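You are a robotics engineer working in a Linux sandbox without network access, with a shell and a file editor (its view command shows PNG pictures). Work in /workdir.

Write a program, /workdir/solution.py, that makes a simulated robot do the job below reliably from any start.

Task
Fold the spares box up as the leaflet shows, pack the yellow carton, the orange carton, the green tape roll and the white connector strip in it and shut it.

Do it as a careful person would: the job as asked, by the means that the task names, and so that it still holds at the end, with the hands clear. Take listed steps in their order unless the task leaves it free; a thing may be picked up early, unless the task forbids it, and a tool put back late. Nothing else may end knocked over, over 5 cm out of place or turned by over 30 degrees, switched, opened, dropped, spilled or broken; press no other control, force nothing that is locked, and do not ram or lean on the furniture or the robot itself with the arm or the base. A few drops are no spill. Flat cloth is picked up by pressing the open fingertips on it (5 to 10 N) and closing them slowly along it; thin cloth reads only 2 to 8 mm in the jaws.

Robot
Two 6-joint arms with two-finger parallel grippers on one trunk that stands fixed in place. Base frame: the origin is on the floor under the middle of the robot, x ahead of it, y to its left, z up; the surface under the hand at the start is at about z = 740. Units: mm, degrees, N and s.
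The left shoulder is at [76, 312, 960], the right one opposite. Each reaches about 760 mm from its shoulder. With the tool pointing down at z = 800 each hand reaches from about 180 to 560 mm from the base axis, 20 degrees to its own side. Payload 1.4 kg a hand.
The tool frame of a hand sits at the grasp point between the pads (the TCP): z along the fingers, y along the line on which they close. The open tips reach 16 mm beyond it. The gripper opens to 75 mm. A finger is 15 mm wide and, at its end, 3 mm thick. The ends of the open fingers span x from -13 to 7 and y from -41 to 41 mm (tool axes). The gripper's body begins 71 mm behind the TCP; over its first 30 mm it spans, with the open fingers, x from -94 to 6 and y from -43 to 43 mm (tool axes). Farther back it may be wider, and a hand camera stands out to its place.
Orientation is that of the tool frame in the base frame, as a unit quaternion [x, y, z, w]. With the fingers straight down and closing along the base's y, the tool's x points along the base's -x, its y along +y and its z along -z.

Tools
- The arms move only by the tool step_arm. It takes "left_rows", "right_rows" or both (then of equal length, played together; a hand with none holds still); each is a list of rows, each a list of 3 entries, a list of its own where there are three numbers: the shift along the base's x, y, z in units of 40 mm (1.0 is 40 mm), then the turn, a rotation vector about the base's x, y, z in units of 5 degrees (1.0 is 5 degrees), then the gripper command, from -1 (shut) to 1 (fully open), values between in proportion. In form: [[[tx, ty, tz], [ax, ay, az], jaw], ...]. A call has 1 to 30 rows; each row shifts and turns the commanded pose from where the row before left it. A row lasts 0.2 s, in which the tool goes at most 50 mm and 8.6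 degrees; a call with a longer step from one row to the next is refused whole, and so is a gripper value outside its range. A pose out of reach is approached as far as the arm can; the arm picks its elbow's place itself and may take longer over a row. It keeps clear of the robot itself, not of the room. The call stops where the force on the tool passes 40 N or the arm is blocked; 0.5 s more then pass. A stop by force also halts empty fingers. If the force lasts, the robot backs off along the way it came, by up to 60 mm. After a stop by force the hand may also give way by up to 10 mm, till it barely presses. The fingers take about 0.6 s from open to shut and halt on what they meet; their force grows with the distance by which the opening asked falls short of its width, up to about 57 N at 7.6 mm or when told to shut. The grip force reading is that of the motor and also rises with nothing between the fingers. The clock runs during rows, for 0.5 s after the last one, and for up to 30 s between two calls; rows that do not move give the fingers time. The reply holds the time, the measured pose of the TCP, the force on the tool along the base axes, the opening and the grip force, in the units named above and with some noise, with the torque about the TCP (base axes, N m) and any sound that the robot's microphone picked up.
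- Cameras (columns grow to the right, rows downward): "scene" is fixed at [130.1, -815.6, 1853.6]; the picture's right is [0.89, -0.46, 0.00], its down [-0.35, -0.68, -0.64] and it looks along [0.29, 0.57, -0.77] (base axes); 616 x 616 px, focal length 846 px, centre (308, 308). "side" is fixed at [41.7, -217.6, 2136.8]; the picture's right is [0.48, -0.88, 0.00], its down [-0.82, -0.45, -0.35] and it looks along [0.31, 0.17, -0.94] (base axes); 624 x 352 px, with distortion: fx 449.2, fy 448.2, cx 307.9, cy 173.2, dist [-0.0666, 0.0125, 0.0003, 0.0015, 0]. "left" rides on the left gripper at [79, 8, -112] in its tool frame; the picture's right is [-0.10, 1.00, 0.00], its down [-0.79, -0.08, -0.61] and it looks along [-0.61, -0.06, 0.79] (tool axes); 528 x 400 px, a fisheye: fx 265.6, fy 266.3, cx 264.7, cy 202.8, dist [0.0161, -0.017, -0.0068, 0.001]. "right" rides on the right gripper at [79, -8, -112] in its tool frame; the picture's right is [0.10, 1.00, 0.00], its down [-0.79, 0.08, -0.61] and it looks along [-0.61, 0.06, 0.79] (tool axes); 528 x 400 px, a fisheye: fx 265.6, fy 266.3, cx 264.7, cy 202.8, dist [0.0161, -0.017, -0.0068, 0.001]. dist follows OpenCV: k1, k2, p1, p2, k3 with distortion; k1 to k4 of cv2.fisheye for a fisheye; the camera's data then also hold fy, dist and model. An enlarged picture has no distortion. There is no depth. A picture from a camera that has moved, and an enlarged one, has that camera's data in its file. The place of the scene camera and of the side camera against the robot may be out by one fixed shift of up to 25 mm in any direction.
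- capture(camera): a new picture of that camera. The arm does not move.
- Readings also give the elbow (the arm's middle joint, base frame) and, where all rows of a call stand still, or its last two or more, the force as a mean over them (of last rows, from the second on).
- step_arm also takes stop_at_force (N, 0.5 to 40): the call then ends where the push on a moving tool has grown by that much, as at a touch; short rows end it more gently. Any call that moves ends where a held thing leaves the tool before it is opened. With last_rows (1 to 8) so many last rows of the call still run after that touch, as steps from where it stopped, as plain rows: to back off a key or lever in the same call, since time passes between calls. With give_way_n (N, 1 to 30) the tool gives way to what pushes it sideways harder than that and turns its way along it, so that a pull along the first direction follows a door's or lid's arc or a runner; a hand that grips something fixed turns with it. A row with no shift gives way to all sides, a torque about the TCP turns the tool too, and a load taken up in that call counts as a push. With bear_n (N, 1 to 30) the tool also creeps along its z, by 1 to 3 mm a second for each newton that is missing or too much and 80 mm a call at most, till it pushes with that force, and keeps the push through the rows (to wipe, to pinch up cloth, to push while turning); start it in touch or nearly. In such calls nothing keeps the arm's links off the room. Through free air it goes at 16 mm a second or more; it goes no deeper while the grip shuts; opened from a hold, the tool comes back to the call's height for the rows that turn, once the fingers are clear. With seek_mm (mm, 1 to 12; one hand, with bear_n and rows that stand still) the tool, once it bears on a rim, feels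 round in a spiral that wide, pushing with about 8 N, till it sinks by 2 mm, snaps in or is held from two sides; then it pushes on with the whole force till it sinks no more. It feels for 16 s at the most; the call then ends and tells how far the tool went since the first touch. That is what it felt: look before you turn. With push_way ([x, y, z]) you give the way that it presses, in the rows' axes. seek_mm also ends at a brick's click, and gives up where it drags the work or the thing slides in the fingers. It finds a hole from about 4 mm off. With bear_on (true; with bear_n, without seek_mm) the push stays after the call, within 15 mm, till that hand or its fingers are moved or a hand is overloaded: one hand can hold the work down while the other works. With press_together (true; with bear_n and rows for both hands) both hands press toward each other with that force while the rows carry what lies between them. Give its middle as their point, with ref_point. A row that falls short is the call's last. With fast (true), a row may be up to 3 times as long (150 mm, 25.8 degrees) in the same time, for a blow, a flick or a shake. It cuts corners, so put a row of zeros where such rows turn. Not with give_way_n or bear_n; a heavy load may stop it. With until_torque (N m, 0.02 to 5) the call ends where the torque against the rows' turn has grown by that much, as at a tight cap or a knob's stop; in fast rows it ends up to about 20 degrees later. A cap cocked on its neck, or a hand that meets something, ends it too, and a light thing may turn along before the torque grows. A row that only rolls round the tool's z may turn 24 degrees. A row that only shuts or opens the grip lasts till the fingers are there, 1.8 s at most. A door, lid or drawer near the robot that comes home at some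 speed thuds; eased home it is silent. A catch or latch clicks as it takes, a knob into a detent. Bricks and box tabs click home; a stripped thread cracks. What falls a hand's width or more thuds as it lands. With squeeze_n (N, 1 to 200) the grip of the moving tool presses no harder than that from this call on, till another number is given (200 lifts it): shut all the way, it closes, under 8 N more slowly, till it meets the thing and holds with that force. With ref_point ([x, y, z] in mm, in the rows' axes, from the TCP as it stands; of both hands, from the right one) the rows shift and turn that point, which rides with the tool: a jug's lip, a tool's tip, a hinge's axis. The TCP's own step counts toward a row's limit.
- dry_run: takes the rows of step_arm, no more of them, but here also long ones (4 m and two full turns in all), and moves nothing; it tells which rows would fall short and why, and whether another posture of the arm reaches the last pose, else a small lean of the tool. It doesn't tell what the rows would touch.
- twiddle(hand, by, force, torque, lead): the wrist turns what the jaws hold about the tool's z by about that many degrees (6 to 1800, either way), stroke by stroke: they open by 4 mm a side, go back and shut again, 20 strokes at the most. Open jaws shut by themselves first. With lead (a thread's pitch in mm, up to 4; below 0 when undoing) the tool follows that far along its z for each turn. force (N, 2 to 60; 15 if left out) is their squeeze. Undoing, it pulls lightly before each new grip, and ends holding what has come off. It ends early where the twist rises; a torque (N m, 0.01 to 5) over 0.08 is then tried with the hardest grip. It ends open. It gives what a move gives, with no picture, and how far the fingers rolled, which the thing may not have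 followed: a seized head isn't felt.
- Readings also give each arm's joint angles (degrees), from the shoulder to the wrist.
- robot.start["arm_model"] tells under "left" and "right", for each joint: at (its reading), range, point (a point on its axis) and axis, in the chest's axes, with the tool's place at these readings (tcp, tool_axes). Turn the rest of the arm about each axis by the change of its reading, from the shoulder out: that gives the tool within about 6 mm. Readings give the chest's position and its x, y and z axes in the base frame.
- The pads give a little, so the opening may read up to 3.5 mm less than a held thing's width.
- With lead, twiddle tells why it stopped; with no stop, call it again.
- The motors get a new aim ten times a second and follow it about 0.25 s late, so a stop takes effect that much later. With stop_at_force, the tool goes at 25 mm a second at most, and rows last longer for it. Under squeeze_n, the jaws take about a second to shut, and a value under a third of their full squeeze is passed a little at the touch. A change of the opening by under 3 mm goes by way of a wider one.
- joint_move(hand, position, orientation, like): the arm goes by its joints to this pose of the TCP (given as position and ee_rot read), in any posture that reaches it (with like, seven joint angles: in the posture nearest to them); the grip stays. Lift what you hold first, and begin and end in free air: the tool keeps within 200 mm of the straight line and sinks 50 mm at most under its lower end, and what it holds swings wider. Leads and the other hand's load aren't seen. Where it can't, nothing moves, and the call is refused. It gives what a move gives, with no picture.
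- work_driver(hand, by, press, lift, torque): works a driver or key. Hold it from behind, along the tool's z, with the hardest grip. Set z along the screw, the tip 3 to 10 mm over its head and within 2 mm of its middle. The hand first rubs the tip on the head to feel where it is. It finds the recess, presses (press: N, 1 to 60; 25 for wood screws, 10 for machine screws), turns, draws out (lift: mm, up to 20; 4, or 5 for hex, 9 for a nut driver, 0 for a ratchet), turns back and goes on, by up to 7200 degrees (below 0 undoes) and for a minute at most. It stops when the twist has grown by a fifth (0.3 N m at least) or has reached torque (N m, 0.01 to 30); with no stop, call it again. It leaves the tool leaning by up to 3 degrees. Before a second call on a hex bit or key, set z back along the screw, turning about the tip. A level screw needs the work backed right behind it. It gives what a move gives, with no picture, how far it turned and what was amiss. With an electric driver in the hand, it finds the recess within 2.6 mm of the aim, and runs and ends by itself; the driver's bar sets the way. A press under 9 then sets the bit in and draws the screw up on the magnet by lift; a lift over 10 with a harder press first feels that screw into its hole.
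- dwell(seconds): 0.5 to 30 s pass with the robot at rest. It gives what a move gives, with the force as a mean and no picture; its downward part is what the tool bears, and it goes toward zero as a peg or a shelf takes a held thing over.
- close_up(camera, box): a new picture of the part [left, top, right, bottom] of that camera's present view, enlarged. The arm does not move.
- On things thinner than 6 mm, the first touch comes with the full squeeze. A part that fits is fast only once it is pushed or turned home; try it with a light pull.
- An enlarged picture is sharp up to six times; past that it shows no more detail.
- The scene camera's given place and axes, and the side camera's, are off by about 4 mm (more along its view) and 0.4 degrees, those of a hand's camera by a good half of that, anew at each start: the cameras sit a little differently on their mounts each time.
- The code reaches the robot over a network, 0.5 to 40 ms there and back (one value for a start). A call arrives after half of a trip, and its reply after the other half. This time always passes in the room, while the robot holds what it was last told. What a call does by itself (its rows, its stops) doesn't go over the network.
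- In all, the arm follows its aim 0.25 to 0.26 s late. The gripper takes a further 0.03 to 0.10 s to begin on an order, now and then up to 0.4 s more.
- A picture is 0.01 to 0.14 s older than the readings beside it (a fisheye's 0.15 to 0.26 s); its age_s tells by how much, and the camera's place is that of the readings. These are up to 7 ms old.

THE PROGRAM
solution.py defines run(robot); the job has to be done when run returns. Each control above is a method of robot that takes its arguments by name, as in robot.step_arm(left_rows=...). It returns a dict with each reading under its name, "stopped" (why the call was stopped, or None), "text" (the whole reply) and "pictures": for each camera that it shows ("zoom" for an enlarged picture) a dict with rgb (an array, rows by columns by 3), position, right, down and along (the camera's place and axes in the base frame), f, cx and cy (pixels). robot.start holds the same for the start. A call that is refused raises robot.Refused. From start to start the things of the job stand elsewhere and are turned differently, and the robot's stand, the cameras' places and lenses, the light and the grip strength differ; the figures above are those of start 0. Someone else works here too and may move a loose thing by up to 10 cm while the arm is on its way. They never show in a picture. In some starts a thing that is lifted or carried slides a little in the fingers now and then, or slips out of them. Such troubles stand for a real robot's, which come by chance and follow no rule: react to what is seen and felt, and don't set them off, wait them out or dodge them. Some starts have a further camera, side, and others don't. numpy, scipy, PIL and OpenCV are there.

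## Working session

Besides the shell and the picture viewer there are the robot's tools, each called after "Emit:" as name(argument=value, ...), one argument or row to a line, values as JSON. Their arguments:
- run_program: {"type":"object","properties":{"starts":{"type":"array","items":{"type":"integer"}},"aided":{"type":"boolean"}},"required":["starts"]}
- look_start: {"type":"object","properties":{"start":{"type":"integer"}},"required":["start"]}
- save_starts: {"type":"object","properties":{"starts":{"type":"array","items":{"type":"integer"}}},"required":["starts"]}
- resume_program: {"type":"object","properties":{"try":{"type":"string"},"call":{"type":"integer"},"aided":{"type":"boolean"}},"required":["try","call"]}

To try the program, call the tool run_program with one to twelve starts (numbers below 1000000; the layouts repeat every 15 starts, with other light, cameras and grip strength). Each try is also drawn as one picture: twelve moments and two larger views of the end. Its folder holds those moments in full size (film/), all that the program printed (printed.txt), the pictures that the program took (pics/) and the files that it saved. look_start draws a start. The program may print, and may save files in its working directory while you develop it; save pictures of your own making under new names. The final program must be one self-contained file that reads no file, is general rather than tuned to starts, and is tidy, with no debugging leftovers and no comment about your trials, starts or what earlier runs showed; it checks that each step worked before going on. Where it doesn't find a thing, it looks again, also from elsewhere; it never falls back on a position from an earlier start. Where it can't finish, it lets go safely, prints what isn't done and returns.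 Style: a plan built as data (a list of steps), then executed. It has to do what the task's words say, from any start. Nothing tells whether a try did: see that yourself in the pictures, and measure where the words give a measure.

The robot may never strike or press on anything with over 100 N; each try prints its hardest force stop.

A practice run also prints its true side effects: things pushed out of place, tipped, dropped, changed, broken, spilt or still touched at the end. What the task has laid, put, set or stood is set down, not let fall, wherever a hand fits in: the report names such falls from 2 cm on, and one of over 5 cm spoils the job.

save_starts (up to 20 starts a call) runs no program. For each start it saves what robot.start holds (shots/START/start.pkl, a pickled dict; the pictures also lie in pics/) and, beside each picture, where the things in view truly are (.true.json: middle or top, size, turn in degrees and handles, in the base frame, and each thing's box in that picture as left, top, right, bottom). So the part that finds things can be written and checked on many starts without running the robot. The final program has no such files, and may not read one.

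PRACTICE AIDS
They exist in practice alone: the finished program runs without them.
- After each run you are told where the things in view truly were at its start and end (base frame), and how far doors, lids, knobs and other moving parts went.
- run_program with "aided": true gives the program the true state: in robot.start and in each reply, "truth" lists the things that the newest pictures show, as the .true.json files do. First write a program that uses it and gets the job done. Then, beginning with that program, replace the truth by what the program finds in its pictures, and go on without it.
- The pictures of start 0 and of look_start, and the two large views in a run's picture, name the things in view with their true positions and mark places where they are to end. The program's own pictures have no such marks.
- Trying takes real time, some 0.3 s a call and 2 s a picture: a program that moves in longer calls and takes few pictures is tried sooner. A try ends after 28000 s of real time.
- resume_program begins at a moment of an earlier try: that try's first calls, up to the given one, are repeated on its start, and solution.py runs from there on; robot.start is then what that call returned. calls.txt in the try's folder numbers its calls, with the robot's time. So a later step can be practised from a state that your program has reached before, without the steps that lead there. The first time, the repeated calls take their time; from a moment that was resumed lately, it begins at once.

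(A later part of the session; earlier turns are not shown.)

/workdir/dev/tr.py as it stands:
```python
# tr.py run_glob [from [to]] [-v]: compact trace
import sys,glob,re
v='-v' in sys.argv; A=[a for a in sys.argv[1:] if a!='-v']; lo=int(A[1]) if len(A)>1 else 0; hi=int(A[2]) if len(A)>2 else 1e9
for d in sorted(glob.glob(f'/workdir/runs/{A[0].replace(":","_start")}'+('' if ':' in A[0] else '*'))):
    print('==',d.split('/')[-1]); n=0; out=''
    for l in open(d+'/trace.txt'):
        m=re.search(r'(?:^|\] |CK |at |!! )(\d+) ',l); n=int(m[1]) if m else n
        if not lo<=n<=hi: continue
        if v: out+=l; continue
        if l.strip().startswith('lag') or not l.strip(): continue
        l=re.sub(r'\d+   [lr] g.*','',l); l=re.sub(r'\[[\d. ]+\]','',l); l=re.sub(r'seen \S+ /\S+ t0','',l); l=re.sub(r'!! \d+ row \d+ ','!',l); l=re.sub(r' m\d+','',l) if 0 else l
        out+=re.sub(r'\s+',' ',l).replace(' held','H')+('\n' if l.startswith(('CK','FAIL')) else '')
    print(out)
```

```bash
cd /workdir; sed -n 64,361p src/40_vision.py
```

```text
class Belief:
    """Kalman estimate of the blank's place and folds and of the errors of both arms."""

    PLACE, LIFT, ANGLES = slice(0, 3), slice(3, 6), slice(6, 6 + len(PANELS))
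    # Rows: joint zero, passing joint error, joint play, sag per N m, camera mount.
    ARM_MEAN = [[0] * 6, [0] * 6, [0.17, 0.12, 0.03, 0.5, 0.45, 0.95],
                [0, 0, 0, 0.9, 0.2, 0.1], [0, 0, 1, 0, 0, 0]]
    ARM_SPREAD = [[0.8, 1.5, 1.5, 2, 2, 2.5], [0.1, 0.15, 0.15, 0.35, 0.35, 0.4],
                  [0.06, 0.06, 0.04, 0.2, 0.15, 0.25], [0.01, 0.08, 0.12, 0.4, 0.3, 0.2],
                  [1.5, 1.5, 2.5, 0.3, 0.3, 0.3]]
    FIRST = {'left': ANGLES.stop, 'right': ANGLES.stop + 30}

    def __init__(self):
        mean, spread = np.ravel(self.ARM_MEAN), np.ravel(self.ARM_SPREAD)
        self.x = np.r_[np.zeros(self.ANGLES.stop), mean, mean]
        self.cov = np.diag(np.r_[15, 15, 4, 0.2, 0.1, 0.1, [0.3] * len(PANELS), spread, spread] ** 2)
        self.seen_at = {hand: np.zeros(6) for hand in SIDE}
        self.heeded = np.ones(len(PANELS), bool)

    @property
    def place(self):
        return self.x[self.PLACE].copy()

    @property
    def angles(self):
        return self.x[self.ANGLES].copy()

    def angle(self, name):
        return self.x[self.ANGLES][NUMBER[name]]

    def bend(self, name):
        """A panel's angle together with that of the narrow panel that leads to it, if any."""
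        return self.angle(name) + (name in ('inner wall', 'lid') and self.angle(PANELS[name].parent))

    def frames(self):
        return panel_frames(self.place, self.angles, self.x[self.LIFT])

    def _reset(self, index, value, spread):
        self.x[index] = value
        self.cov[index, :] = self.cov[:, index] = 0
        self.cov[index, index] = spread ** 2

    def expect_place(self, place, spread):
        for index, scale in enumerate((1, 1, 0.35)):
            self._reset(index, place[index], spread * scale)
        for index, small in zip(range(3, 6), (0.3, 0.2, 0.2)):
            self._reset(index, 0, small)

    def expect_angle(self, name, angle, spread):
        self._reset(self.ANGLES.start + NUMBER[name], angle, spread)

    def _arm(self, hand):
        return self.x[self.FIRST[hand]:][:30].reshape(5, 6)

    @staticmethod
    def _weight(chain):
        return joint_torques(chain, chain.tip + chain.rot @ (-35, 0, -146), -10 * UP)

    def joint_error(self, hand, chain, way):
        """True joint angles less the motors' readings."""
        zero, passing, play, sag, _ = self._arm(hand)
        return zero + passing - play * way + sag * self._weight(chain)

    def aim(self, view):
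        """Give the view its true camera pose."""
        error = self.joint_error(view.hand, forward(view.hand, view.motors), view.way)
        chain = forward(view.hand, view.motors + error)
        mount = self._arm(view.hand)[4]
        view.rot = chain.rot @ turn(mount[3:]) @ view.mount[0]
        view.eye = chain.tip + chain.rot @ (view.mount[1] + mount[:3])
        return chain

    def forget_posture(self, view):
        """The passing joint errors fade as the arm moves on."""
        keep = math.exp(-abs(view.motors - self.seen_at[view.hand]).max() / 25 - 0.05)
        self.seen_at[view.hand] = view.motors
        index = self.FIRST[view.hand] + np.arange(6, 12)
        self.x[index] *= keep
        self.cov[index, :] *= keep
        self.cov[:, index] *= keep
        self.cov[index, index] += (1 - keep ** 2) * np.square(self.ARM_SPREAD[1])

    def locate(self, views, spread):
        """Search far round the expected place for the one at which the blank covers most card."""
        points = np.vstack([0.85 * rim + 0.15 * rim.mean(0)
                            for rim in rim_points(panel_frames((0, 0, 0), self.angles))])[::3]
        signs = [((view.card - 0.35) * view.clear).astype('f4') for view in views]
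        random, best = np.random.default_rng(0), self.place[None]
        for view in views:
            self.aim(view)
        for scatter in (1, 0.5, 0.25, 0.12, 0.06, 0.03):
            guesses = best[random.integers(len(best), size=800)]
            guesses = np.vstack([best, guesses + scatter * spread * random.normal(0, (1, 1, 0.35), (800, 3))])
            moved = np.array([at_place(points, guess) for guess in guesses])
            score = sum(view.sample(sign, view.project(moved)).sum(1) for view, sign in zip(views, signs))
            score -= (((guesses - self.place) * (1, 1, 3) / spread) ** 2).sum(1)
            best = guesses[np.argsort(-score)[:20]]
        self.expect_place((*best[0, :2], wrap(best[0, 2])), 14)

    def outline(self, view):
        """The edge points that should show in the picture."""
        rots, shifts = frames = self.frames()
        rot, fold = rots[EDGE_PANEL], self.angles[EDGE_CREASE] * (EDGE_CREASE > 0)
        points = np.einsum('nij,nj->ni', rot[:, :, :2], EDGES[:, 1:3]) + shifts[EDGE_PANEL]
        along = np.einsum('nij,nj->ni', rot[:, :, :2], EDGES[:, 3:5])
        outward = np.cross(along, rot[:, :, 2])
        inside = np.sign(((view.eye - points) * rot[:, :, 2]).sum(1))[:, None]
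        face = rot[:, :, 2] * inside
        across = np.cross(along, view.eye - points) * inside
        across /= np.linalg.norm(across, axis=1)[:, None] + 1e-9
        breadth, cut = (across * outward).sum(1), -CARD * np.minimum((across * face).sum(1), 0)
        points += CARD / 2 * (face - outward * (np.minimum(fold, 90) / 90)[:, None] * (inside > 0))

        hidden = cast_rays(frames, view.eye, points - 2 * outward, EDGE_PANEL)[0]
        covered, backed = cast_rays(frames, view.eye, points + across * (cut + 2)[:, None], EDGE_PANEL)
        backed |= covered
        bright = (EDGE_CREASE == 0) & (face[:, 2] > 0.55) & (breadth > 0.15) & (~backed | (cut > 0.7))
        kind = np.where(bright, FACE_END, np.where(backed, SHADE, SILHOUETTE))
        points += across * (cut * (kind == SILHOUETTE) * np.where(EDGE_CREASE, 0.5, 1))[:, None]
        pixels, beyond = view.project(np.array([points, points + across]))
        normals = (view.project(points + along) - pixels)[:, ::-1] * (1, -1)
        normals *= (np.sign(((beyond - pixels) * normals).sum(1))
                    / (np.linalg.norm(normals, axis=1) + 1e-9))[:, None]
        shown = (~hidden & self.heeded[EDGE_PANEL] & ((EDGE_CREASE == 0) | (fold > 40) | ~backed)
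                 & ((kind != SHADE) | (breadth > 0.15)) & (view.sample(view.clear, pixels[None])[0] > 0.5))
        worth = np.where(kind == SHADE, 0.5, 1) * np.where(EDGE_CREASE, 1, np.interp(breadth, (0.08, 0.2), (0, 1)))
        return Outline(*(values[shown] for values in (EDGE_PANEL, kind, worth, points, pixels, normals)))

    def _slopes(self, view, chain, outline):
        """How far each outline point moves along its normal for a unit of each unknown."""
        moved = view.project(outline.points + 0.1 * np.eye(3)[:, None])
        pull = ((moved - outline.pixels) * outline.normals).sum(2).T / 0.1

        def about(axes, points):
            axes = np.asarray(axes) * RAD
            return np.cross(outline.points, pull) @ axes.T + pull @ np.cross(points, axes).T

        rots, shifts = self.frames()
        slopes = np.zeros((len(pull), len(self.x)))
        slopes[:, [0, 1, 3]] = pull
        slopes[:, [4, 5, 2]] = about(np.eye(3), shifts[0])
        axes = [rot @ crease_axis(panel) for rot, panel in zip(rots, PANELS.values())]
        creases = shifts + [rot[:, :2] @ panel.crease for rot, panel in zip(rots, PANELS.values())]
        slopes[:, self.ANGLES] = about(axes, creases) * CARRIED[outline.panel]
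        slopes[:, self.ANGLES.start] = 0
        joints = about(chain.axes, chain.points)
        first = self.FIRST[view.hand]
        slopes[:, first:first + 30] = -np.hstack(
            [joints, joints, -joints * view.way, joints * self._weight(chain),
             pull @ chain.rot, about(chain.rot.T, view.eye)])
        return slopes

    def _search(self, view, prior, reach=45):
        """Move to the best of many random guesses, so that the fit starts near the truth."""
        chain, outline = self.aim(view), self.outline(view)
        if len(outline.panel) < 20:
            return
        root = np.linalg.cholesky(self.cov)
        left, size, right = np.linalg.svd(self._slopes(view, chain, outline) @ root, False)
        modes = max(1, int((size > 0.8 * math.sqrt(len(left))).sum()))
        shapes, right = (left * size)[:, :modes], right[:modes]
        start = right @ np.linalg.solve(root, self.x - prior)
        strength = np.minimum(view.edge_strength(outline, reach) / 0.2, 1)
        strength[outline.kind == SHADE] *= 0.7
        random, rows = np.random.default_rng(0), np.arange(len(left))
        best = np.zeros((1, modes))
        for scatter, blur in ((1.3, 13), (0.6, 9), (0.3, 7), (0.15, 5), (0.07, 3)):
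            near = ndimage.uniform_filter1d(ndimage.maximum_filter1d(strength ** 2, blur), blur)
            guesses = best[random.integers(len(best), size=1200)]
            guesses = np.vstack([best, guesses + scatter * random.normal(size=guesses.shape)])
            columns = np.clip(np.rint(2 * (guesses @ shapes.T + reach)), 0, 4 * reach).astype(int)
            score = near[rows, columns].sum(1) - 0.7 * ((guesses + start) ** 2).sum(1)
            best = guesses[np.argsort(-score)[:25]]
        self.x = self.x + root @ right.T @ best[0]

    def _refine(self, view, prior):
        """Fit to the nearest edges; gives the information matrix after the picture."""
        known = total = np.linalg.inv(self.cov)
        for reach in (8, 5, 3, 2):
            chain, outline = self.aim(view), self.outline(view)
            if len(outline.panel) < 20:
                break
            strength = view.edge_strength(outline, reach)
            steps, rows = np.arange(-reach, reach + 0.1, 0.5), np.arange(len(strength))
            peak = (strength * np.exp(-0.5 * (steps / reach) ** 2))[:, 1:-1].argmax(1) + 1
            before, top, after = (strength[rows, peak + k] for k in (-1, 0, 1))
            offset = steps[peak] + np.clip((after - before) / (2 * top - before - after + 1e-6), -1, 1) / 4
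            slopes, offset = self._slopes(view, chain, outline)[top > 0.08], offset[top > 0.08]
            change, trust = np.zeros(len(self.x)), np.array([1, 0.6, 0.2])[outline.kind[top > 0.08]]
            for scale in np.geomspace(reach, max(0.8, reach / 4), 5):
                weight = trust * (1 + ((offset - slopes @ change) / scale) ** 2) ** -2 / (2 * max(scale, 1)) ** 2
                total = known + slopes.T * weight @ slopes
                change = np.linalg.solve(total, slopes.T * weight @ offset - known @ (self.x - prior))
            self.x = self.x + change
        return total

    def support(self, view):
        """For each panel, how many of its edge points are found, and how many should be."""
        self.aim(view)
        outline = self.outline(view)
        if not len(outline.panel):
            return np.zeros((2, len(PANELS)))
        found = view.edge_strength(outline, 1).max(1) > 0.09
        due = view.sample(view.grey, (outline.pixels - 3 * outline.normals)[None])[0] < 0.5
        due = np.maximum(found, due * np.where(outline.kind == SHADE, 0.4, 1))
        return np.array([np.bincount(outline.panel, outline.worth * counted, len(PANELS))
                         for counted in (found, due)])

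    def agreement(self, view):
        """The score less the pixels that show the mat where card should be, or card where none should be."""
        score, drawn = self.score(view), np.zeros(view.card.shape, 'u1')
        for rim in rim_points(self.frames()):
            cv2.fillPoly(drawn, [np.rint(view.project(rim)).astype('i4')], 1)
        return score - 0.004 * np.count_nonzero(np.where(drawn, view.mat, view.card))

    def score(self, view):
        found, due = self.support(view).sum(1)
        return found - 0.35 * due

    def _fit(self, view, prior):
        """The better of two searches, each refined."""
        fits = []
        for _ in range(2):
            self._search(view, prior)
            information = self._refine(view, prior)
            fits.append((self.score(view), self.x.copy(), information))
            _, best, information = max(fits, key=lambda fit: fit[0])
            self.x = best.copy()
        return information

    def _scan(self, view, expected):
        """Try the folds at all the angles that they can have, together coarsely and each one finely."""
        def merit(angles):
            for name, angle in zip(expected, angles):
                self.expect_angle(name, angle, 4)
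            return self.agreement(view) - sum((abs(self.angle(name) - expected[name]) / 8) ** 1.5
                                              for name in expected)

        singly = ({**expected, name: angle}.values() for name in expected for angle in range(-6, 136, 2))
        merit(max([*singly, *itertools.product(range(-6, 136, 10), repeat=len(expected))], key=merit))

    def update(self, view, loose=(), share=0.5):
        """Take a picture in, with the loose folds at any angle. False if it doesn't match."""
        self.forget_posture(view)
        before, cov = self.x.copy(), self.cov.copy()
        prior = before.copy()
        if loose:
            expected = {name: self.angle(name) for name in loose}
            self.heeded = ~CARRIED[:, [NUMBER[name] for name in loose]].any(1)
            self._fit(view, prior)
            self.heeded[:] = True
            if len(loose) > 1:
                self._scan(view, expected)
            for name in loose:
                self._scan(view, {name: expected[name]})
                prior[self.ANGLES][NUMBER[name]] = self.angle(name)
        information = self._fit(view, prior)
        found, due = self.support(view).sum(1)
        matched = found >= 30 and found >= share * due
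        if matched:
            cov = np.linalg.inv(information)
            self.cov = (cov + cov.T) / 2
        else:
            self.x, self.cov = before, cov
        self.aim(view)
        return matched

    def find_anew(self, view, loose):
        """Take a picture in after the box was handled and may have slid away."""
        self.expect_place(self.place, 14)
        if self.update(view, loose):
            return True
        self.locate([view], 50)
        return self.update(view, loose)

    def shows(self, view, names):
        found, due = self.support(view) @ CARRIED
        return all(found[NUMBER[name]] >= max(5, 0.45 * due[NUMBER[name]]) for name in names)


def find_blank(views):
    """The belief that fits the pictures best, with the flat blank lying either way round."""
    rough, fits = Belief(), []
    rough.expect_place((*np.mean([view.eye[:2] for view in views], 0), 0), 1)
    rough.locate(views, 200)
    for place in (rough.place, (*at_place(np.array([0, 137, 0]), rough.place)[:2], rough.place[2] + 180)):
        belief = Belief()
        belief.expect_place(place, 1)
        belief.locate(views, 20)
        scores = [belief.score(view) for view in sorted(views, key=lambda view: length(view.eye[:2] - place[:2]))
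                  if belief.update(view)]
        fits.append((sum(scores), len(scores), belief))
    _, count, belief = max(fits, key=lambda fit: fit[0])
    if count < 3:
        raise Failed('the blank is not to be seen')
    for view in views:
        belief.aim(view)
    return belief
```

```bash
cd /workdir/runs; for d in 14[0-5]_* 13[0-9]_*; do [ -f $d/trace.txt ] && grep -A2 -E "^\[[lr] iw m(55|48|40) held" $d/trace.txt | grep -v "^CK\|^--" | tr '\n' ' ' | sed -E 's/g[0-9]+\/[0-9]+N//g; s/ +/ /g; s/\[[0-9. ]+\]//g; s/ held//' | cut -c1-230 | sed "s/^/${d/_start/:} /"; done | grep -v '^[0-9:]* *$' | tail -64
```

```text
142:255 [r iw m55] 274 r (-3,1,-3) fw79 wt-2 iw4 | (-3,14,1)F0,-2,2 fw92 wt12 iw3 | (0,-5,0)F1,-7,0 fw56 wt85 iw6 | (-1,1,-3) fw53 wt49 iw14 276 seen 427,-176,10 /431,-180,10 t0 fw=52/53 wt=40/49 iw=27/14  
142:257 [r iw m48] 295 r (-1,1,1) fw79 wt-3 iw4 | (1,12,2)F0,-2,-2 fw88 wt12 iw4 | (1,0,0)F0,-5,-4 fw60 wt77 iw2 | (6,2,1) fw52 wt45 iw14 297 seen 435,-229,-10 /448,-225,-8 t0 fw=50/52 wt=37/45 iw=27/14  
142:260 [r iw m55] 290 r (0,3,4) fw81 wt-5 iw3 | (1,6,3)F1,-1,-4 fw78 wt11 iw21 | (0,-1,-1)F1,-4,-7 fw57 wt64 iw29 | (4,6,3) fw52 wt36 iw19 292 seen 462,-289,-13 /465,-285,-12 t0 fw=51/52 wt=39/36 iw=17/19  
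142:264 [r iw m48] 275 r (-2,-2,2) fw76 wt-4 iw10 | (-2,3,2)F1,1,-3 fw76 wt8 iw23 | (-1,0,1)F2,-1,-6 fw60 wt57 iw27 | (1,3,2) fw52 wt32 iw26 277 seen 399,-242,-25 /393,-249,-25 t0 fw=52/52 wt=38/32 iw=21/26  
142:265 [r iw m55] 320 r (-5,-1,-2) fw78 wt-3 iw6 | (-4,8,-1)F1,-1,1 fw87 wt10 iw12 | (0,-6,0)F2,-4,0 fw58 wt83 iw5 | (-1,-4,-1) fw52 wt48 iw12 322 seen 439,-260,0 /437,-263,-1 t0 fw=52/52 wt=38/48 iw=27/12  
142:266 [r iw m55] 334 r (-3,1,2) fw77 wt-3 iw5 | (-3,5,2)F1,-1,-2 fw77 wt13 iw20 | (0,-1,0)F1,-3,-5 fw59 wt60 iw30 | (-3,3,-1) fw52 wt34 iw22 336 seen 418,-378,-14 /418,-374,-14 t0 fw=51/52 wt=40/34 iw=17/22  
142:267 [r iw m40] 289 r (1,-2,1) fw75 wt-1 iw6 | (0,8,3)F0,0,-1 fw78 wt15 iw7 | (1,1,2)F0,-1,-3 fw53 wt69 iw9 | (2,0,-1) fw47 wt40 iw22 291 seen 428,-160,-10 /433,-169,-11 t0 fw=49/47 wt=39/40 iw=21/22  
142:268 [l iw m40] 293 l (0,-2,2) fw75 wt-1 iw7 | (0,9,4)F0,0,-2 fw79 wt15 iw7 | (0,0,1)F-1,-3,-5 fw54 wt70 iw10 | (2,-2,-2) fw47 wt39 iw20 295 seen 387,-4,-195 /395,-2,164 t0 fw=47/47 wt=39/39 iw=21/20  
142:269 [r iw m48] 296 r (-4,1,-4) fw78 wt-2 iw3 | (-3,14,1)F1,-3,2 fw91 wt9 iw3 | (2,-9,-1)F2,-8,-1 fw52 wt82 iw6 | (0,2,-6) fw53 wt48 iw14 298 seen 452,-253,-11 /453,-255,-11 t0 fw=52/53 wt=38/48 iw=29/14  
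142:271 [r iw m55] 310 r (-4,2,-3) fw79 wt-3 iw6 | (-4,9,-2)F1,-2,1 fw87 wt10 iw14 | (1,-2,0)F2,-4,0 fw58 wt83 iw6 | (-1,2,-3) fw52 wt48 iw14 312 seen 384,-313,1 /383,-319,0 t0 fw=51/52 wt=39/48 iw=27/14  
142:273 [l iw m40] 287 l (3,1,2) fw74 wt2 iw5 | (2,10,3)F-1,-2,-1 fw78 wt16 iw6 | (1,0,1)F-3,-4,-3 fw50 wt74 iw7 | (0,0,-4) fw43 wt42 iw20 289 seen 393,17,169 /396,16,169 t0 fw=44/43 wt=39/42 iw=23/20  
142:277 [r iw m55] 335 r (-4,1,-1) fw78 wt-4 iw5 | (-1,10,0)F1,-2,0 fw87 wt10 iw13 | (1,-4,0)F2,-6,-2 fw56 wt85 iw5 | (1,3,-3) fw52 wt49 iw14 337 seen 447,-296,-14 /448,-296,-13 t0 fw=52/52 wt=38/49 iw=29/14  
144:1000 [r iw m55] 789 r (-3,1,-3) fw78 wt-1 iw4 | (-3,14,-2)F0,-3,1 fw96 wt9 iw2 | (2,1,2)F1,-12,-2 fw106 wt40 iw4 | (-2,0,-2) fw68 wt21 iw18 793 seen 440,-277,3 /442,-284,3 t0 fw=59/62 wt=37/21 iw=5/18  
144:1007 [r iw m48] 316 r (-4,0,0) fw78 wt-2 iw3 | (-1,13,0)F2,-2,-1 fw91 wt10 iw3 | (1,-6,-1)F2,-7,-3 fw54 wt80 iw6 | (0,1,-2) fw53 wt46 iw13 318 seen 449,-230,-6 /463,-224,-4 t0 fw=51/53 wt=37/46 iw=28/13  
144:1009 [l iw m40] 342 l (2,0,2) fw78 wt-3 iw5 | (2,9,3)F-1,-1,-2 fw78 wt15 iw8 | (1,-1,-1)F-2,-4,-5 fw50 wt72 iw11 | (3,1,-4) fw46 wt40 iw18 344 seen 417,32,168 /431,27,167 t0 fw=47/46 wt=38/40 iw=21/18  
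144:1010 [r iw m48] 348 r (0,1,3) fw78 wt-4 iw4 | (1,8,3)F0,-1,-3 fw78 wt15 iw10 | (0,1,-1)F0,-3,-4 fw55 wt72 iw12 | (6,3,2) fw50 wt41 iw19 350 seen 444,-241,-12 /446,-236,-10 t0 fw=49/50 wt=39/41 iw=23/19  
144:270 [r iw m55] 331 r (-1,2,-5) fw79 wt-4 iw5 | (-2,12,0)F0,-2,2 fw89 wt9 iw11 | (3,0,2)F1,-11,-1 fw89 wt60 iw3 | (1,2,-4) fw53 wt34 iw18 333 seen 421,-233,9 /424,-238,9 t0 fw=52/53 wt=37/34 iw=16/18  
144:272 [r iw m48] 313 r (-5,1,-3) fw77 wt-1 iw4 | (-1,14,1)F1,-3,1 fw91 wt9 iw3 | (4,-14,-3)F2,-10,-3 fw46 wt88 iw6 | (-1,1,-5) fw53 wt51 iw12 315 seen 454,-233,-9 /464,-227,-8 t0 fw=52/53 wt=38/51 iw=31/12  
144:274 [l iw m40] 332 l (0,-1,3) fw75 wt-1 iw6 | (0,9,3)F0,-1,-2 fw78 wt15 iw8 | (0,0,-2)F-1,-2,-3 fw48 wt75 iw9 | (2,0,-4) fw44 wt43 iw20 334 seen 412,47,177 /424,43,177 t0 fw=45/44 wt=38/43 iw=27/20  
144:276 [r iw m55] 325 r (-3,-5,0) fw73 wt-1 iw7 | (-1,7,1)F1,0,-1 fw80 wt17 iw10 | (1,0,-2)F2,-1,-1 fw60 wt74 iw12 | (-1,-5,-3) fw49 wt43 iw20 327 seen 425,-134,11 /425,-140,9 t0 fw=51/49 wt=37/43 iw=25/20  
144:283 [l iw m40] 309 l (-3,-2,2) fw74 wt-2 iw6 | (-2,8,3)F1,0,-2 fw75 wt17 iw9 | (-2,1,-2)F1,-2,-2 fw48 wt73 iw10 | (-1,-2,-5) fw45 wt42 iw16 311 seen 391,7,-195 /399,6,164 t0 fw=45/45 wt=37/42 iw=23/16  
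144:284 [r iw m55] 344 r (-2,0,1) fw79 wt-4 iw5 | (-1,9,1)F1,-1,0 fw86 wt11 iw12 | (-2,1,1)F2,-4,-3 fw67 wt73 iw6 | (0,1,-3) fw52 wt42 iw19 346 seen 451,-268,-11 /455,-269,-10 t0 fw=51/52 wt=38/42 iw=25/19  
144:288 [l iw m40] 363 l (0,-4,1) fw71 wt-2 iw12 | (0,7,2)F0,0,-2 fw73 wt9 iw19 | (0,0,-3)F-1,-2,-4 fw47 wt55 iw29 | (-1,0,-2) fw46 wt31 iw25 365 seen 378,5,169 /383,7,169 t0 fw=45/46 wt=38/31 iw=19/25  
144:289 [l iw m40] 378 l (3,-3,4) fw69 wt-3 iw14 | (2,5,3)F-1,1,-4 fw66 wt7 iw28 | (2,1,-3)F-3,-1,-5 fw43 wt44 iw44 | (3,3,-3) fw47 wt24 iw28 380 seen 422,62,179 /436,57,178 t0 fw=46/47 wt=37/24 iw=15/28  
145:1000 [r iw m55] 301 r (-3,1,-7) fw78 wt-2 iw5 | (-2,16,0)F0,-3,3 fw97 wt5 iw2 | (2,4,-2)F0,-11,1 fw120 wt23 iw5 | (1,1,-6) fw81 wt11 iw18 303 seen 444,-291,-1 /442,-295,-1 t0 fw=53/71 wt=38/11 iw=28/18  
145:1010 [r iw m55] 368 r (-2,2,1) fw79 wt-3 iw3 | (-3,10,1)F0,-2,-1 fw85 wt18 iw4 | (0,1,-1)F1,-3,-1 fw62 wt80 iw5 | (2,1,-1) fw52 wt46 iw15 370 seen 392,-255,9 /393,-249,10 t0 fw=51/52 wt=38/46 iw=26/15  
145:250 [r iw m55] 287 r (0,0,2) fw78 wt-3 iw7 | (0,4,2)F0,-1,-3 fw80 wt11 iw21 | (1,-1,1)F-1,-2,-5 fw61 wt63 iw26 | (2,0,2) fw52 wt36 iw23 289 seen 420,-253,-1 /420,-256,-1 t0 fw=52/52 wt=38/36 iw=22/23  
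145:263 [r iw m55] 367 r (0,1,3) fw80 wt-5 iw4 | (1,8,3)F0,-1,-3 fw82 wt12 iw14 | (0,1,1)F0,-3,-6 fw61 wt68 iw19 | (3,1,3) fw52 wt38 iw16 369 seen 453,-321,-16 /441,-326,-16 t0 fw=51/52 wt=40/38 iw=17/16  
145:275 [r iw m55] 293 r (-5,1,-1) fw78 wt-1 iw3 | (-2,14,-1)F2,-3,1 fw91 wt13 iw3 | (2,-3,2)F2,-5,1 fw56 wt84 iw6 | (-1,-1,-3) fw52 wt49 iw13 295 seen 447,-288,-11 /447,-283,-10 t0 fw=52/52 wt=39/49 iw=29/13  
145:278 [r iw m55] 317 r (2,2,-2) fw81 wt-4 iw5 | (-1,11,0)F-1,-2,1 fw91 wt11 iw8 | (-2,-8,-1)F0,-8,-3 fw55 wt86 iw6 | (1,4,-1) fw53 wt50 iw14 319 seen 459,-310,-9 /448,-315,-10 t0 fw=52/53 wt=39/50 iw=29/14  
145:279 [r iw m48] 360 r (-1,-2,2) fw77 wt-2 iw5 | (0,4,3)F1,0,-3 fw76 wt14 iw17 | (0,1,1)F1,-1,-5 fw59 wt73 iw8 | (1,0,0) fw52 wt42 iw19 362 seen 382,-291,-19 /371,-298,-19 t0 fw=51/52 wt=38/42 iw=27/19  
145:280 [r iw m55] 277 r (-3,-1,-1) fw76 wt-2 iw6 | (-3,8,0)F1,-1,1 fw85 wt11 iw15 | (0,-2,0)F1,-5,-1 fw62 wt85 iw-1 | (-1,1,-1) fw52 wt49 iw13 279 seen 428,-262,-3 /426,-267,-4 t0 fw=52/52 wt=40/49 iw=27/13  
145:281 [r iw m55] 302 r (-2,-1,3) fw77 wt-4 iw6 | (-2,4,3)F0,0,-4 fw77 wt10 iw23 | (1,0,0)F0,-2,-7 fw60 wt58 iw31 | (-2,1,3) fw52 wt32 iw24 304 seen 397,-368,-13 /398,-364,-13 t0 fw=51/52 wt=40/32 iw=17/24  
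145:282 [r iw m40] 309 r (-1,-3,2) fw76 wt-1 iw6 | (0,8,4)F1,0,-5 fw78 wt15 iw8 | (-1,-1,0)F1,1,-5 fw48 wt76 iw9 | (-1,0,0) fw48 wt44 iw18 311 seen 387,-137,-20 /392,-146,-21 t0 fw=49/48 wt=41/44 iw=21/18  
145:286 [r iw m55] 299 r (-1,2,1) fw79 wt-2 iw3 | (-3,13,1)F0,-3,-2 fw91 wt14 iw3 | (1,-1,0)F1,-4,-3 fw59 wt88 iw-1 | (1,0,2) fw52 wt52 iw9 301 seen 391,-283,6 /390,-290,5 t0 fw=51/52 wt=37/52 iw=29/9  
145:292 [r iw m48] 281 r (3,2,4) fw82 wt-5 iw2 | (2,9,5)F0,-1,-5 fw81 wt14 iw9 | (1,0,-1)F-1,-2,-7 fw55 wt75 iw10 | (4,6,4) fw52 wt43 iw14 283 seen 463,-257,-19 /463,-258,-18 t0 fw=51/52 wt=40/43 iw=21/14  
137:236 [r iw m55] 299 r (4,1,2) fw77 wt-3 iw8 | (1,5,2)F-2,-1,-2 fw78 wt10 iw22 | (2,2,0)F-2,-3,-5 fw64 wt70 iw14 | (4,1,1) fw52 wt39 iw20 301 seen 385,-363,-7 /385,-358,-7 t0 fw=52/52 wt=39/39 iw=21/20  
137:237 [r iw m40] 261 r (5,-2,2) fw76 wt-2 iw6 | (4,11,5)F-1,0,-3 fw82 wt12 iw6 | (3,1,1)F-2,0,-6 fw50 wt74 iw8 | (6,0,0) fw50 wt43 iw16 263 seen 424,-150,-26 /427,-159,-27 t0 fw=51/50 wt=40/43 iw=19/16  
137:238 [l iw m40] 303 l (2,-2,3) fw73 wt-0 iw8 | (2,9,3)F-1,0,-3 fw75 wt15 iw11 | (1,0,-2)F-2,-2,-4 fw48 wt71 iw13 | (1,1,-2) fw46 wt41 iw23 305 seen 385,6,-192 /391,4,167 t0 fw=47/46 wt=37/41 iw=27/23  
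137:240 [r iw m55] 295 r (-5,0,-2) fw79 wt-4 iw5 | (-5,8,0)F1,-1,2 fw87 wt10 iw13 | (1,-1,1)F2,-4,0 fw64 wt81 iw-0 | (-2,-2,-1) fw51 wt47 iw14 297 seen 425,-179,11 /430,-185,10 t0 fw=51/51 wt=40/47 iw=25/14  
137:242 [r iw m55] 288 r (-2,1,-2) fw78 wt-3 iw5 | (-1,11,-1)F1,-2,1 fw89 wt10 iw11 | (3,-12,-1)F1,-10,-3 fw54 wt88 iw6 | (0,2,-5) fw53 wt51 iw14 290 seen 463,-236,-4 /474,-231,-2 t0 fw=52/53 wt=39/51 iw=31/14  
137:243 [l iw m40] 332 l (0,-1,2) fw77 wt-3 iw6 | (1,9,3)F0,-1,-2 fw78 wt14 iw9 | (1,-1,-1)F-1,-2,-3 fw50 wt71 iw11 | (0,1,-4) fw47 wt41 iw20 334 seen 405,3,162 /411,4,161 t0 fw=46/47 wt=37/41 iw=25/20  
137:245 [r iw m55] 329 r (-3,1,-2) fw78 wt-3 iw6 | (-1,9,-1)F1,-2,2 fw85 wt12 iw12 | (2,-1,1)F2,-4,1 fw59 wt83 iw2 | (1,-2,-3) fw52 wt48 iw12 331 seen 440,-290,-13 /444,-284,-12 t0 fw=51/52 wt=38/48 iw=25/12  
137:247 [r iw m40] 282 r (3,-1,0) fw75 wt-1 iw6 | (1,9,2)F0,-1,1 fw78 wt14 iw6 | (1,0,0)F-1,-3,-1 fw52 wt71 iw8 | (1,2,-3) fw48 wt41 iw18 284 seen 455,-257,-26 /456,-256,-25 t0 fw=49/48 wt=38/41 iw=20/18  
137:248 [r iw m55] 340 r (-1,-3,3) fw77 wt-3 iw5 | (-1,6,4)F1,0,-5 fw80 wt19 iw8 | (-1,0,-1)F1,1,-5 fw58 wt80 iw9 | (-1,-3,1) fw51 wt46 iw15 342 seen 456,-321,-16 /444,-325,-16 t0 fw=51/51 wt=40/46 iw=25/15  
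138:249 [r iw m48] 261 r (-1,0,1) fw78 wt-4 iw5 | (-1,3,1)F1,0,-1 fw75 wt10 iw23 | (-1,0,0)F2,-1,-2 fw59 wt60 iw23 | (1,0,0) fw52 wt33 iw23 263 seen 381,-251,-21 /374,-257,-22 t0 fw=51/52 wt=38/33 iw=19/23  
138:250 [r iw m55] 376 r (-3,1,-2) fw78 wt-3 iw5 | (-2,12,-1)F1,-2,1 fw91 wt14 iw4 | (1,-8,-1)F1,-6,-1 fw54 wt87 iw6 | (0,-1,-2) fw52 wt50 iw14 378 seen 426,-250,-2 /428,-253,-2 t0 fw=52/52 wt=37/50 iw=33/14  
138:251 [r iw m55] 332 r (-1,2,-2) fw77 wt-1 iw3 | (-3,14,-2)F0,-3,1 fw91 wt13 iw3 | (-1,-8,1)F0,-6,-1 fw62 wt80 iw6 | (0,1,-2) fw53 wt46 iw16 334 seen 407,-403,-19 /408,-399,-19 t0 fw=53/53 wt=38/46 iw=25/16  
138:252 [r iw m40] 290 r (-2,-1,2) fw75 wt-1 iw6 | (-1,10,4)F1,-1,-2 fw79 wt14 iw6 | (-1,-1,1)F2,-2,-4 fw48 wt75 iw8 | (-1,-1,-2) fw44 wt43 iw18 292 seen 416,-162,-10 /422,-171,-11 t0 fw=49/44 wt=34/43 iw=20/18  
138:253 [l iw m40] 313 l (-2,-1,4) fw71 wt2 iw8 | (-1,5,3)F0,0,-5 fw67 wt27 iw9 | (0,2,-2)F0,0,-4 fw44 wt78 iw11 | (1,1,-3) fw43 wt45 iw22 315 seen 372,0,-191 /378,-1,168 t0 fw=46/43 wt=45/45 iw=16/22  
138:254 [r iw m55] 274 r (-2,1,-1) fw78 wt-3 iw6 | (0,9,0)F0,-1,1 fw86 wt10 iw16 | (0,-1,-1)F1,-6,-1 fw61 wt86 iw-1 | (1,2,-3) fw52 wt50 iw10 276 seen 463,-254,-4 /461,-253,-3 t0 fw=53/52 wt=39/50 iw=23/10  
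138:256 [r iw m55] 318 r (-4,2,-1) fw79 wt-4 iw5 | (-5,12,-1)F1,-2,0 fw90 wt11 iw8 | (0,-4,-1)F3,-6,-2 fw56 wt85 iw5 | (-1,2,-1) fw52 wt49 iw12 320 seen 388,-288,6 /388,-295,6 t0 fw=51/52 wt=39/49 iw=27/12  
138:258 [l iw m40] 309 l (-3,-3,4) fw76 wt-3 iw7 | (-2,9,5)F0,0,-5 fw78 wt12 iw10 | (0,-1,-1)F1,0,-6 fw47 wt73 iw13 | (-1,0,-2) fw47 wt42 iw20 311 seen 361,17,179 /365,19,178 t0 fw=47/47 wt=38/42 iw=25/20  
138:259 [l iw m40] 350 l (2,-1,2) fw73 wt0 iw7 | (1,8,3)F-1,-1,-1 fw76 wt18 iw8 | (1,2,0)F-2,-3,-3 fw51 wt71 iw9 | (1,0,-2) fw44 wt41 iw21 352 seen 400,55,178 /416,50,177 t0 fw=45/44 wt=36/41 iw=27/21  
138:261 [r iw m48] 325 r (0,-5,2) fw73 wt-4 iw10 | (0,3,3)F0,1,-4 fw72 wt6 iw27 | (0,0,-1)F0,0,-6 fw54 wt40 iw45 | (3,-2,1) fw49 wt21 iw30 327 seen 424,-131,8 /425,-138,7 t0 fw=47/49 wt=37/21 iw=16/30  
138:262 [r iw m55] 296 r (-2,-1,0) fw79 wt-4 iw5 | (-1,10,1)F1,-1,0 fw88 wt10 iw11 | (0,-5,0)F1,-4,-3 fw57 wt85 iw4 | (1,1,-1) fw52 wt50 iw13 298 seen 472,-257,-7 /471,-256,-6 t0 fw=52/52 wt=39/50 iw=27/13  
138:263 [r iw m55] 352 r (2,2,2) fw79 wt-5 iw4 | (0,10,1)F0,-2,-1 fw86 wt13 iw9 | (0,1,0)F0,-5,-3 fw64 wt76 iw5 | (1,2,0) fw52 wt44 iw16 354 seen 457,-312,-16 /446,-317,-16 t0 fw=52/52 wt=37/44 iw=24/16  
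```

```bash
cd /workdir/dev; cat wrap.py | cut -c1-240
```

```text
import sys,pickle,os,time,zlib
sys.path.insert(0,'/workdir/dev')
import main
from main import *
np.set_printoptions(precision=1,suppress=True,linewidth=200)
LASTV=[0]; LOG=[]; CK={}; TR={}; FRESH={}
short=lambda n:''.join(w[0] for w in n.split())
def note(r):
    if 'truth' in r:
        FRESH.clear(); FRESH.update({t['name'].replace('spares box ',''):t for t in r['truth']}); TR.update(FRESH)
_call=Cell.call
def call(s,name,**k):
    F0=getattr(s,'F',None); r=_call(s,name,**k); s.n=getattr(s,'n',0)+1; note(r); s.last=r if name!='capture' and name!='close_up' else None; s.last and s.last.pop('pictures',0); s.F={h:np.array(r[h+'_force']) for h in SIDE} if 'left_force'
    if name in('capture','close_up'): s.lastpic=r['pictures'].get(k['camera'])
    else:
        x=[l for l in r['text'].split('\n') if not l.startswith(('left_','right_','chest','time')) and 'joints allow' not in l and 'stops so far' not in l and 'stopped in' not in l]
        if x or r['stopped']: print('   !!',s.n,(r['stopped'] or '').replace('stopped in ','').replace(' hand)',')').split(';')[0].split('(the read')[0].replace('the force on the tool passed its limit at','force')[:70],x or '',*((F0[s.holde
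    return r
Cell.call=call
def draw(rgb,B,v,S=1):
    im=cv2.resize(rgb[...,::-1],None,fx=S,fy=S,interpolation=cv2.INTER_CUBIC); B.aim(v); o=B.outline(v)
    if len(o.panel):
        f=v.edge_strength(o,1).max(1)>.09
        for p,k in zip(o.pixels,f): cv2.circle(im,tuple(int(x) for x in ((p+.5)*S-.5)*16),20,(255,255,0) if k else (0,0,255),-1,cv2.LINE_AA,4)
    return im
_pic=Cell.picture
def picture(s,h):
    v=LASTV[0]=_pic(s,h); v.n=s.n; v.pic=s.lastpic; del s.lastpic
    if not MOCK: LOG.append(dict(n=s.n,pic=dict(v.pic,rgb=cv2.imencode('.png',v.pic['rgb'])[1]),hand=h,motors=v.motors,way=v.way,gap=s.arms[h].gap,belief=pickle.dumps(s.belief),truth=dict(FRESH)))
    return v
Cell.picture=picture
_upd=Belief.update; MOCK=[]
def update(s,v,loose=(),share=.5):
    if MOCK: return True
    ok=_upd(s,v,loose,share); LOG and LOG[-1].update(loose=loose)
    if hasattr(v,'n'):
        cv2.imwrite(f'v{v.n:04d}_{v.hand[0]}.jpg',draw(v.pic['rgb'],s,v)); s.sup=s.support(v).sum(1)
        if not ok: print('   NOFIT',v.n,s.sup)
    return ok
Belief.update=update
_shows=Belief.shows; _agr=Belief.agreement
Belief.shows=lambda s,*a:bool(MOCK) or _shows(s,*a)
Belief.agreement=lambda s,v:0 if MOCK else _agr(s,v)
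def ckpt(c,tag=''):
    r=c.robot; c.robot=None; CK[c.n]=zlib.compress(pickle.dumps((c,TR)),1); c.robot=r; tag is None or (print('CK',c.n,tag) if not MOCK else print('|'+tag[5:]+'|',end=' '))
def unck(b):
    r=pickle.loads(b if b[0]==128 else zlib.decompress(b))
    if r[0].table and not hasattr(r[0].table,'berth'): r[0].table.berth=8
    return r
def begin(robot,run=None,n=None):
    if run:
        import glob; old=pickle.load(open((glob.glob(f'/workdir/runs/{run}/ck.pkl')+glob.glob(f'/workdir/runs/{run}*/ck.pkl'))[0],'rb')); CK.update({k:v for k,v in old.items() if k<=n}); c,t=unck(old[n]); TR.update(t); c.robot=robot; c.beli
    else: c=Cell(robot); c.n=0
    robot.cell=c; note(robot.start); return c
def end(): pickle.dump(CK,open('ck.pkl','wb')); pickle.dump(LOG,open('log.pkl','wb'))
def state(c,t='',names=None):
    B=c.belief; b=FRESH.get('spares box')
    print(c.n,t,'%d,%d,%d'%tuple(B.place.round()),'/%d,%d,%d t%d'%(*b['centre'][:2],b['yaw'],b['tilt']) if b else '',' '.join('%s=%d/%s'%(short(n),round(B.angle(n)),'%d'%round(FRESH[n]['now']) if n in FRESH else '?') for n in (names or PANE
def shot(c,tag,P=None,rad=170,cam='scene'):
    if MOCK: return
    import mot
    if cam in SIDE:
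        v=_pic(c,cam); del c.lastpic; c.belief.aim(v); q=v.project(P); k=rad*266/length(P-v.eye)
        try: r=c.call('close_up',camera=cam,box=[int(x) for x in np.clip([q[0]-k,q[1]-k,q[0]+k,q[1]+k],0,[528,400]*2)]); cv2.imwrite(f'v{c.n:04d}_s{tag}.jpg',r['pictures']['zoom']['rgb'][...,::-1])
        except c.robot.Refused: print('no view',q)
        return
    p=c.fixed[cam]; P=np.r_[c.belief.place[:2],770] if P is None else P
    r=c.call('close_up',camera=cam,box=[int(x) for x in mot.zbox(p,P,rad)]); cv2.imwrite(f'v{c.n:04d}_s{tag}.jpg',r['pictures']['zoom']['rgb'][...,::-1])
def mkview(l): return View(l['pic'],l['hand'],l['motors'],l['way'],l.get('gap',0))
def load(run):
    L=pickle.load(open(f'/workdir/runs/{run}/log.pkl','rb'))
    for l in L: l['pic']['rgb']=cv2.imdecode(l['pic']['rgb'],1)
    return L
VERB=[0]
_follow=Cell.follow
def follow(s,h,legs,place):
    out=[]
    def spy():
      for leg in legs:
        yield leg
        a=s.arms[OTHER[h] if leg.helping else h]; d=(a.pose().tip-a.goal.tip)@rz(place[2]); gf=s.last[a.hand+'_gripper_force'] if s.last else 0
        if VERB[0]>1 and not MOCK:
            seen={}
            for cam in VERB[1:] or ['scene']: shot(s,cam[:2],np.r_[place[:2],790]+rz(place[2])[:,1]*AT[0],VERB[0],cam); seen.update(FRESH)
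            FRESH.update(seen)
        if leg.pause!=SETTLE and (VERB[0] or leg.pause): out.append('g%.0f%s%s'%(a.gap,'/%.0fN'%gf if VERB[0] else '','(%d,%d,%d)'%tuple(d.round())+('F%d,%d,%d'%tuple((a.goal.force@rz(place[2])).round()) if 'most' in leg.options else '') if
    try: _follow(s,h,spy(),place)
    finally: MOCK or print(s.n,' ',h[0],' | '.join(out),end='\n' if VERB[0] else ' ')
Cell.follow=follow; AT=[0]
_co=Cell._carry_out
NCO=[99999]
def co(s,ch,goal=None):
    NCO[0]-=1
    if NCO[0]<0: raise StopIteration
    s.watch=list(ch.way.folds); s.watch=LID[:3] if 'lid' in s.watch else FRONT+SIDES if len(s.watch)==2 and 'wall top' in ch.way.moves else FRONT[:3] if set(FRONT[:3])&set(s.watch) else s.watch
    print('[%s %s m%.0f%s]'%(ch.hand[0],short(next(iter(ch.way.folds))) if goal is None else 'slide %d,%d,%d'%tuple(goal),ch.way.merit,' held' if ch.hold else ''),end=' '); r=_co(s,ch,goal); MOCK or ckpt(s,None); return r
Cell._carry_out=co
_insp=Cell.inspect
def inspect(s,h):
    _insp(s,h)
    if not MOCK: state(s,'seen',getattr(s,'watch',0) or ['lid']); v=LASTV[0]; cv2.imwrite(f'v{v.n:04d}_{h[0]}.jpg',draw(v.pic['rgb'],s.belief,v))
Cell.inspect=inspect
_look=Cell.look
Cell.look=lambda s,*a,**k:bool(MOCK) or _look(s,*a,**k)
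def fmt(p): return ','.join('%d'%x for x in np.round(p))
def tp(n): return fmt([*TR[n]['centre'][:2],TR[n]['yaw']])+' z%d t%d'%(TR[n]['centre'][2],TR[n].get('tilt',0)) if n in FRESH else '?'
_pu=main.pick_up
def pu(c,g):
    print('[%s pick %s t%d l%d s%d]'%(g.hand[0],g.name[:5],*g[2:]),end=' '); r=_pu(c,g); MOCK or print(c.n,r,'gap',c.arms[g.hand].gap,fmt(c.loose.get(g.name,[0]*3)),'/',tp(g.name),end=' '); return r
main.pick_up=pu
_sd=main.set_down
def sd(c,g,goal,box):
    print('->','box' if box else 'table',fmt(goal),end=' '); r=_sd(c,g,goal,box)
    if MOCK: SIM[g.name]=(np.array(goal,float),box)
    else: print(c.n,fmt(c.belief.place*box+rz(c.belief.place[2]*box)@goal),'/',tp(g.name),'' if r else 'LOST')
    return r
main.set_down=sd; SIM={}
_carry=main.carry
def carry_(c,*a):
    _carry(c,*a); MOCK or ckpt(c,None)
main.carry=carry_
_dn=main.draw_nearer
def dn(c,n):
    k=c.n; r=_dn(c,n)
    if c.n>k: print('[drag %s]'%n[:5],c.n,r,fmt(c.loose.get(n,[0]*3)),'/',tp(n)); MOCK or ckpt(c,None)
    return r
main.draw_nearer=dn
_rec=main.recover
def rec(c):
    print('\nFAILED at',c.n,sys.exc_info()[1])
    if STOP or MOCK: raise StopIteration
    _rec(c)
main.recover=rec; STOP=[]
def quiet(robot,*a,**k):
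    import contextlib,traceback
    with open('trace.txt','w') as f, contextlib.redirect_stdout(f):
        try: go(robot,*a,**{'verb':{i:[1] for i in range(20)},**k})
        except Exception: print('UNDONE crash',traceback.format_exc()[-600:].replace('\n','|'))
    T=open('trace.txt').read(); print(re.findall(r'CK \d+ step \d+',T)[-1:],*re.findall(r'(?:FAILED|UNDONE).*',T),sep='\n')
def go(robot,run=None,n=None,last=99,verb={},first=None):
    c=begin(robot,run,n); t=time.time()
    if not run: c.fixed={k:{a:b for a,b in v.items()} for k,v in robot.start['pictures'].items() if k in('scene','side')}; c.step=0
    if first is not None: c.step=first
    try:
        for k in range(c.step,min(last+1,len(PLAN))):
            VERB[:]=verb.get(k,[0]); r=attempt(c,PLAN[k]); c.step=k+1
            if r: print('UNDONE',k,r); break
            if k==0 and not MOCK: state(c,'survey',['lid']); print({n[0]:fmt(p) for n,p in c.loose.items()})
            ckpt(c,'step %d'%k+(' %.0fs'%(time.time()-t) if MOCK else '')); t=time.time()
    except StopIteration: pass
    finally: end()
    return c
def sync(c,sp=1.5):
    if MOCK: return
    for n in list(PANELS)[1:]:
        if n in FRESH: c.belief._reset(6+NUMBER[n],FRESH[n]['now'],sp)
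def cheat():
    def look(s,h,loose=(),astray=0):
        v=s.picture(h); sync(s); LOG and LOG[-1].update(all=dict(TR)); s.belief.update(v); LOG and LOG[-1].update(loose=loose); return True
    Cell.look=look
def why(c,hand,way,place):
    fr=panel_frames(place,c.belief.angles); out=[]; now={}
    for leg in way.legs:
        h=OTHER[hand] if leg.helping else hand
        for p in ([leg.poses[0]] if h not in now else [])+[leg.poses[-1]]:
            p=placed(p,place); q,m=inverse(h,p.tip,p.rot); b=now[h]=arm_balls(h,q,p.gap); body=b[b[:,3]>6]; o=np.array([n not in way.touches for n in PANELS])
            pc=np.where(o,panel_clearance(fr,b[b[:,2]>758]),99); lim=np.minimum(q-JOINT_LOW,JOINT_HIGH-q)
            d={('q%d'%(lim.argmin()+1) if lim.min()==m else 'far'):m,'shelf':trunk_clearance(b),'obst':c.room_round(b,c.loose),'edge':c.table.margin(b[b[:,2]<749])-3,'table':(body[:,2]-body[:,3]).min()-740,short(list(PANELS)[pc.argmin()]):p
            if len(now)>1: d['arms']=clearance(*now.values())
            k=min(d,key=d.get); out.append('%s:%s%d'%(h[0],k+'=',d[k]))
    return ' '.join(out)

EACH={}
_work=Arm.work
def work(a,*p,**k):
    try: _work(a,*p,**k)
    finally:
        c=a.cell
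        if EACH and not MOCK and getattr(c,'watch',0):
            place=c.belief.place; gf=c.last[a.hand+'_gripper_force'] if c.last else 0; d=(a.pose().tip-a.goal.tip)@rz(place[2]); EACH['k']=EACH.get('k',0)+1
            if EACH['k']>0 and EACH['k']%EACH.get('every',1)==0:
                shot(c,'e',np.r_[place[:2],790]+rz(place[2])[:,1]*AT[0],110,EACH['cam'])
                g=(a.goal.tip+a.goal.rot@a.goal.lever-np.r_[place[:2],740])@rz(place[2])
                print(c.n,'@%s'%fmt(g[1:]),'g%.0f/%.0f'%(a.gap,gf),'d'+fmt(d),'F'+fmt(a.goal.force@rz(place[2])),' '.join('%s%.0f'%(short(n),FRESH[n]['now']) for n in c.watch if n in FRESH))
Arm.work=work

_rs=Arm.restart
def rs(a,gap):
    if hasattr(a,'aim') and not MOCK and a.cell.holder!=a.hand and abs(a.aim-a.motors).max()>2.5: print('      lag',a.hand[0],fmt(a.aim-a.motors),'mm',fmt(forward(a.hand,a.aim).tip-forward(a.hand,a.motors).tip),'q',fmt(a.motors),'g%.0f/%.0f
    _rs(a,gap)
Arm.restart=rs

_sr=main.set_right
def sr(c,g,goal):
    print('RIGHT',g.name[:5],fmt(goal),'was',fmt(c.packed[g.name]),end=' '); _sr(c,g,goal); print('now',fmt(c.packed.get(g.name,[0]*3)))
main.set_right=sr
```

```bash
cd /workdir/dev; python3 tr.py 145:278 735 1000 -v | cut -c1-900 | head -40
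```

```text
== 145_start278
[l bw m44] 735   l g2/58N(0,0,-2) l-0 lf60 | g2/58N(0,-2,0) l0 lf60 | g2/58N(0,1,1)F-1,1,3 l6 lf60 | g2/58N(-2,-1,6)F-1,1,1 l21 lf60 | g30/0N(0,-1,0) l6 lf60 | g34/0N(2,-1,-1) l6 lf60
738 seen 350,-205,-21 /340,-209,-22 t0 bw=19/? l=5/6 lf=60/60 [302.3 351.1]
CK 738 step 11
[l bw m24] 772   l g0/44N(-3,-1,-3) l6 lf60 | g0/42N(-7,-2,0) l6 lf60 | g0/41N(-6,2,2) bw48 l16 | g0/41N(3,1,3)F1,-3,0 bw91 l18 | g19/0N(-1,3,4) bw51 l9 | g19/0N(1,3,3)F1,-3,-1 bw90 l15

FAILED at 772 the fingers slip off the card
   NOFIT 779 [ 7.  87.4]
   NOFIT 779 [ 12. 208.]
   NOFIT 779 [ 17.5 195.3]
   NOFIT 781 [ 1.  87.4]
   NOFIT 781 [16.8 88.3]
   NOFIT 783 [ 23.  138.1]
783 seen 319,-278,-21 /304,-288,-22 t0 bw=19/45 l=52/18 lf=61/59 [165.1 235.5]
[r slide 338,-278,-13 m16] 789   r g44/0N(1,-2,-2) | g2/58N(0,-3,-3) | g44/0N(6,1,4)
791 seen 333,-291,-13 /325,-291,-14 t0 l=51/18 [186.5 293.2]
[l bw m27]    NOFIT 797 [15.5 80.1]
   NOFIT 801 [ 69.9 204.2]
   NOFIT 801 [ 80.  205.7]
   NOFIT 805 [ 59.5 278.7]
805 seen 326,-347,-13 /312,-351,-13 t0 bw=27/? l=22/14 lf=60/60 [289.  337.8]
[r slide 325,-346,-4 m20] 811   r g44/0N(1,-1,-1) | g2/58N(0,-1,-2) | g44/0N(3,-1,3)
814 seen 320,-347,-5 /314,-353,-5 t0 l=21/? [136.  208.8]
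[l bw m27] 854   l g0/42N(4,-6,-3) l11 lf60 | g0/43N(29,14,13) bw-0 l22 lf120 | g0/43N(33,15,16) bw-0 l25 lf124 | g0/44N(2,3,3)F0,1,1 bw6 l15 | g56/0N(-2,6,-10) bw4 l14 | g56/0N(-1,0,0)F0,-1,-1 bw4 l14 | g74/0N(0,2,-1)F0,0,0 bw4 l14 | g74/0N(-1,4,-7) bw4 l14

FAILED at 854 the box does not stand as it should
863 seen 327,-349,-11 /319,-354,-11 t0 bw=4/? l=13/14 lf=77/75 [204.4 240.6]
[l bw m27] 896   l g0/39N(5,-4,-3) l14 lf75 | g0/44N(-2,1,2) l14 lf75 | g0/44N(-2,5,-1) bw36 l24 | g0/44N(2,-1,1)F0,-3,-1 bw90 l26 | g23/0N(-2,6,-10) bw45 l19 | g23/0N(1,1,3)F0,-3,-1 bw90 l23

FAILED at 896 the card does not give way
906 seen 333,-353,-12 /320,-358,-12 t0 bw=47/44 l=15/18 lf=78/74 [251.4 308.7]
[r slide 333,-353,-3 m16] 911   r g45/0N(2,-4,3) | g2/58N(1,-4,1) | g44/0N(6,-2,6)
913 seen 335,-357,-3 /323,-359,-4 t0 l=14/18 [174.1 243.9]
[l bw m27]    NOFIT 920 [11.  53.9]
924 seen 326,-395,-3 /319,-412,-4 t0 bw=39/? l=9/14 lf=77/75 [179.  210.8]
[r slide 326,-365,-3 m20]    NOFIT 928 [ 24.5 117.1]
930 seen 327,-405,-3 /319,-412,-4 t0 l=10/14 [154. 224.]
[r slide 327,-345,-3 m16] 937   r g44/0N(1,-2,3) | g2/58N(-1,-4,1) | g44/0N(3,-2,6)
939 seen 329,-352,-4 /321,-353,-5 t0 l=10/14 [217.5 275.9]
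[l bw m27]    NOFIT 970 [ 18.  134.5]
```

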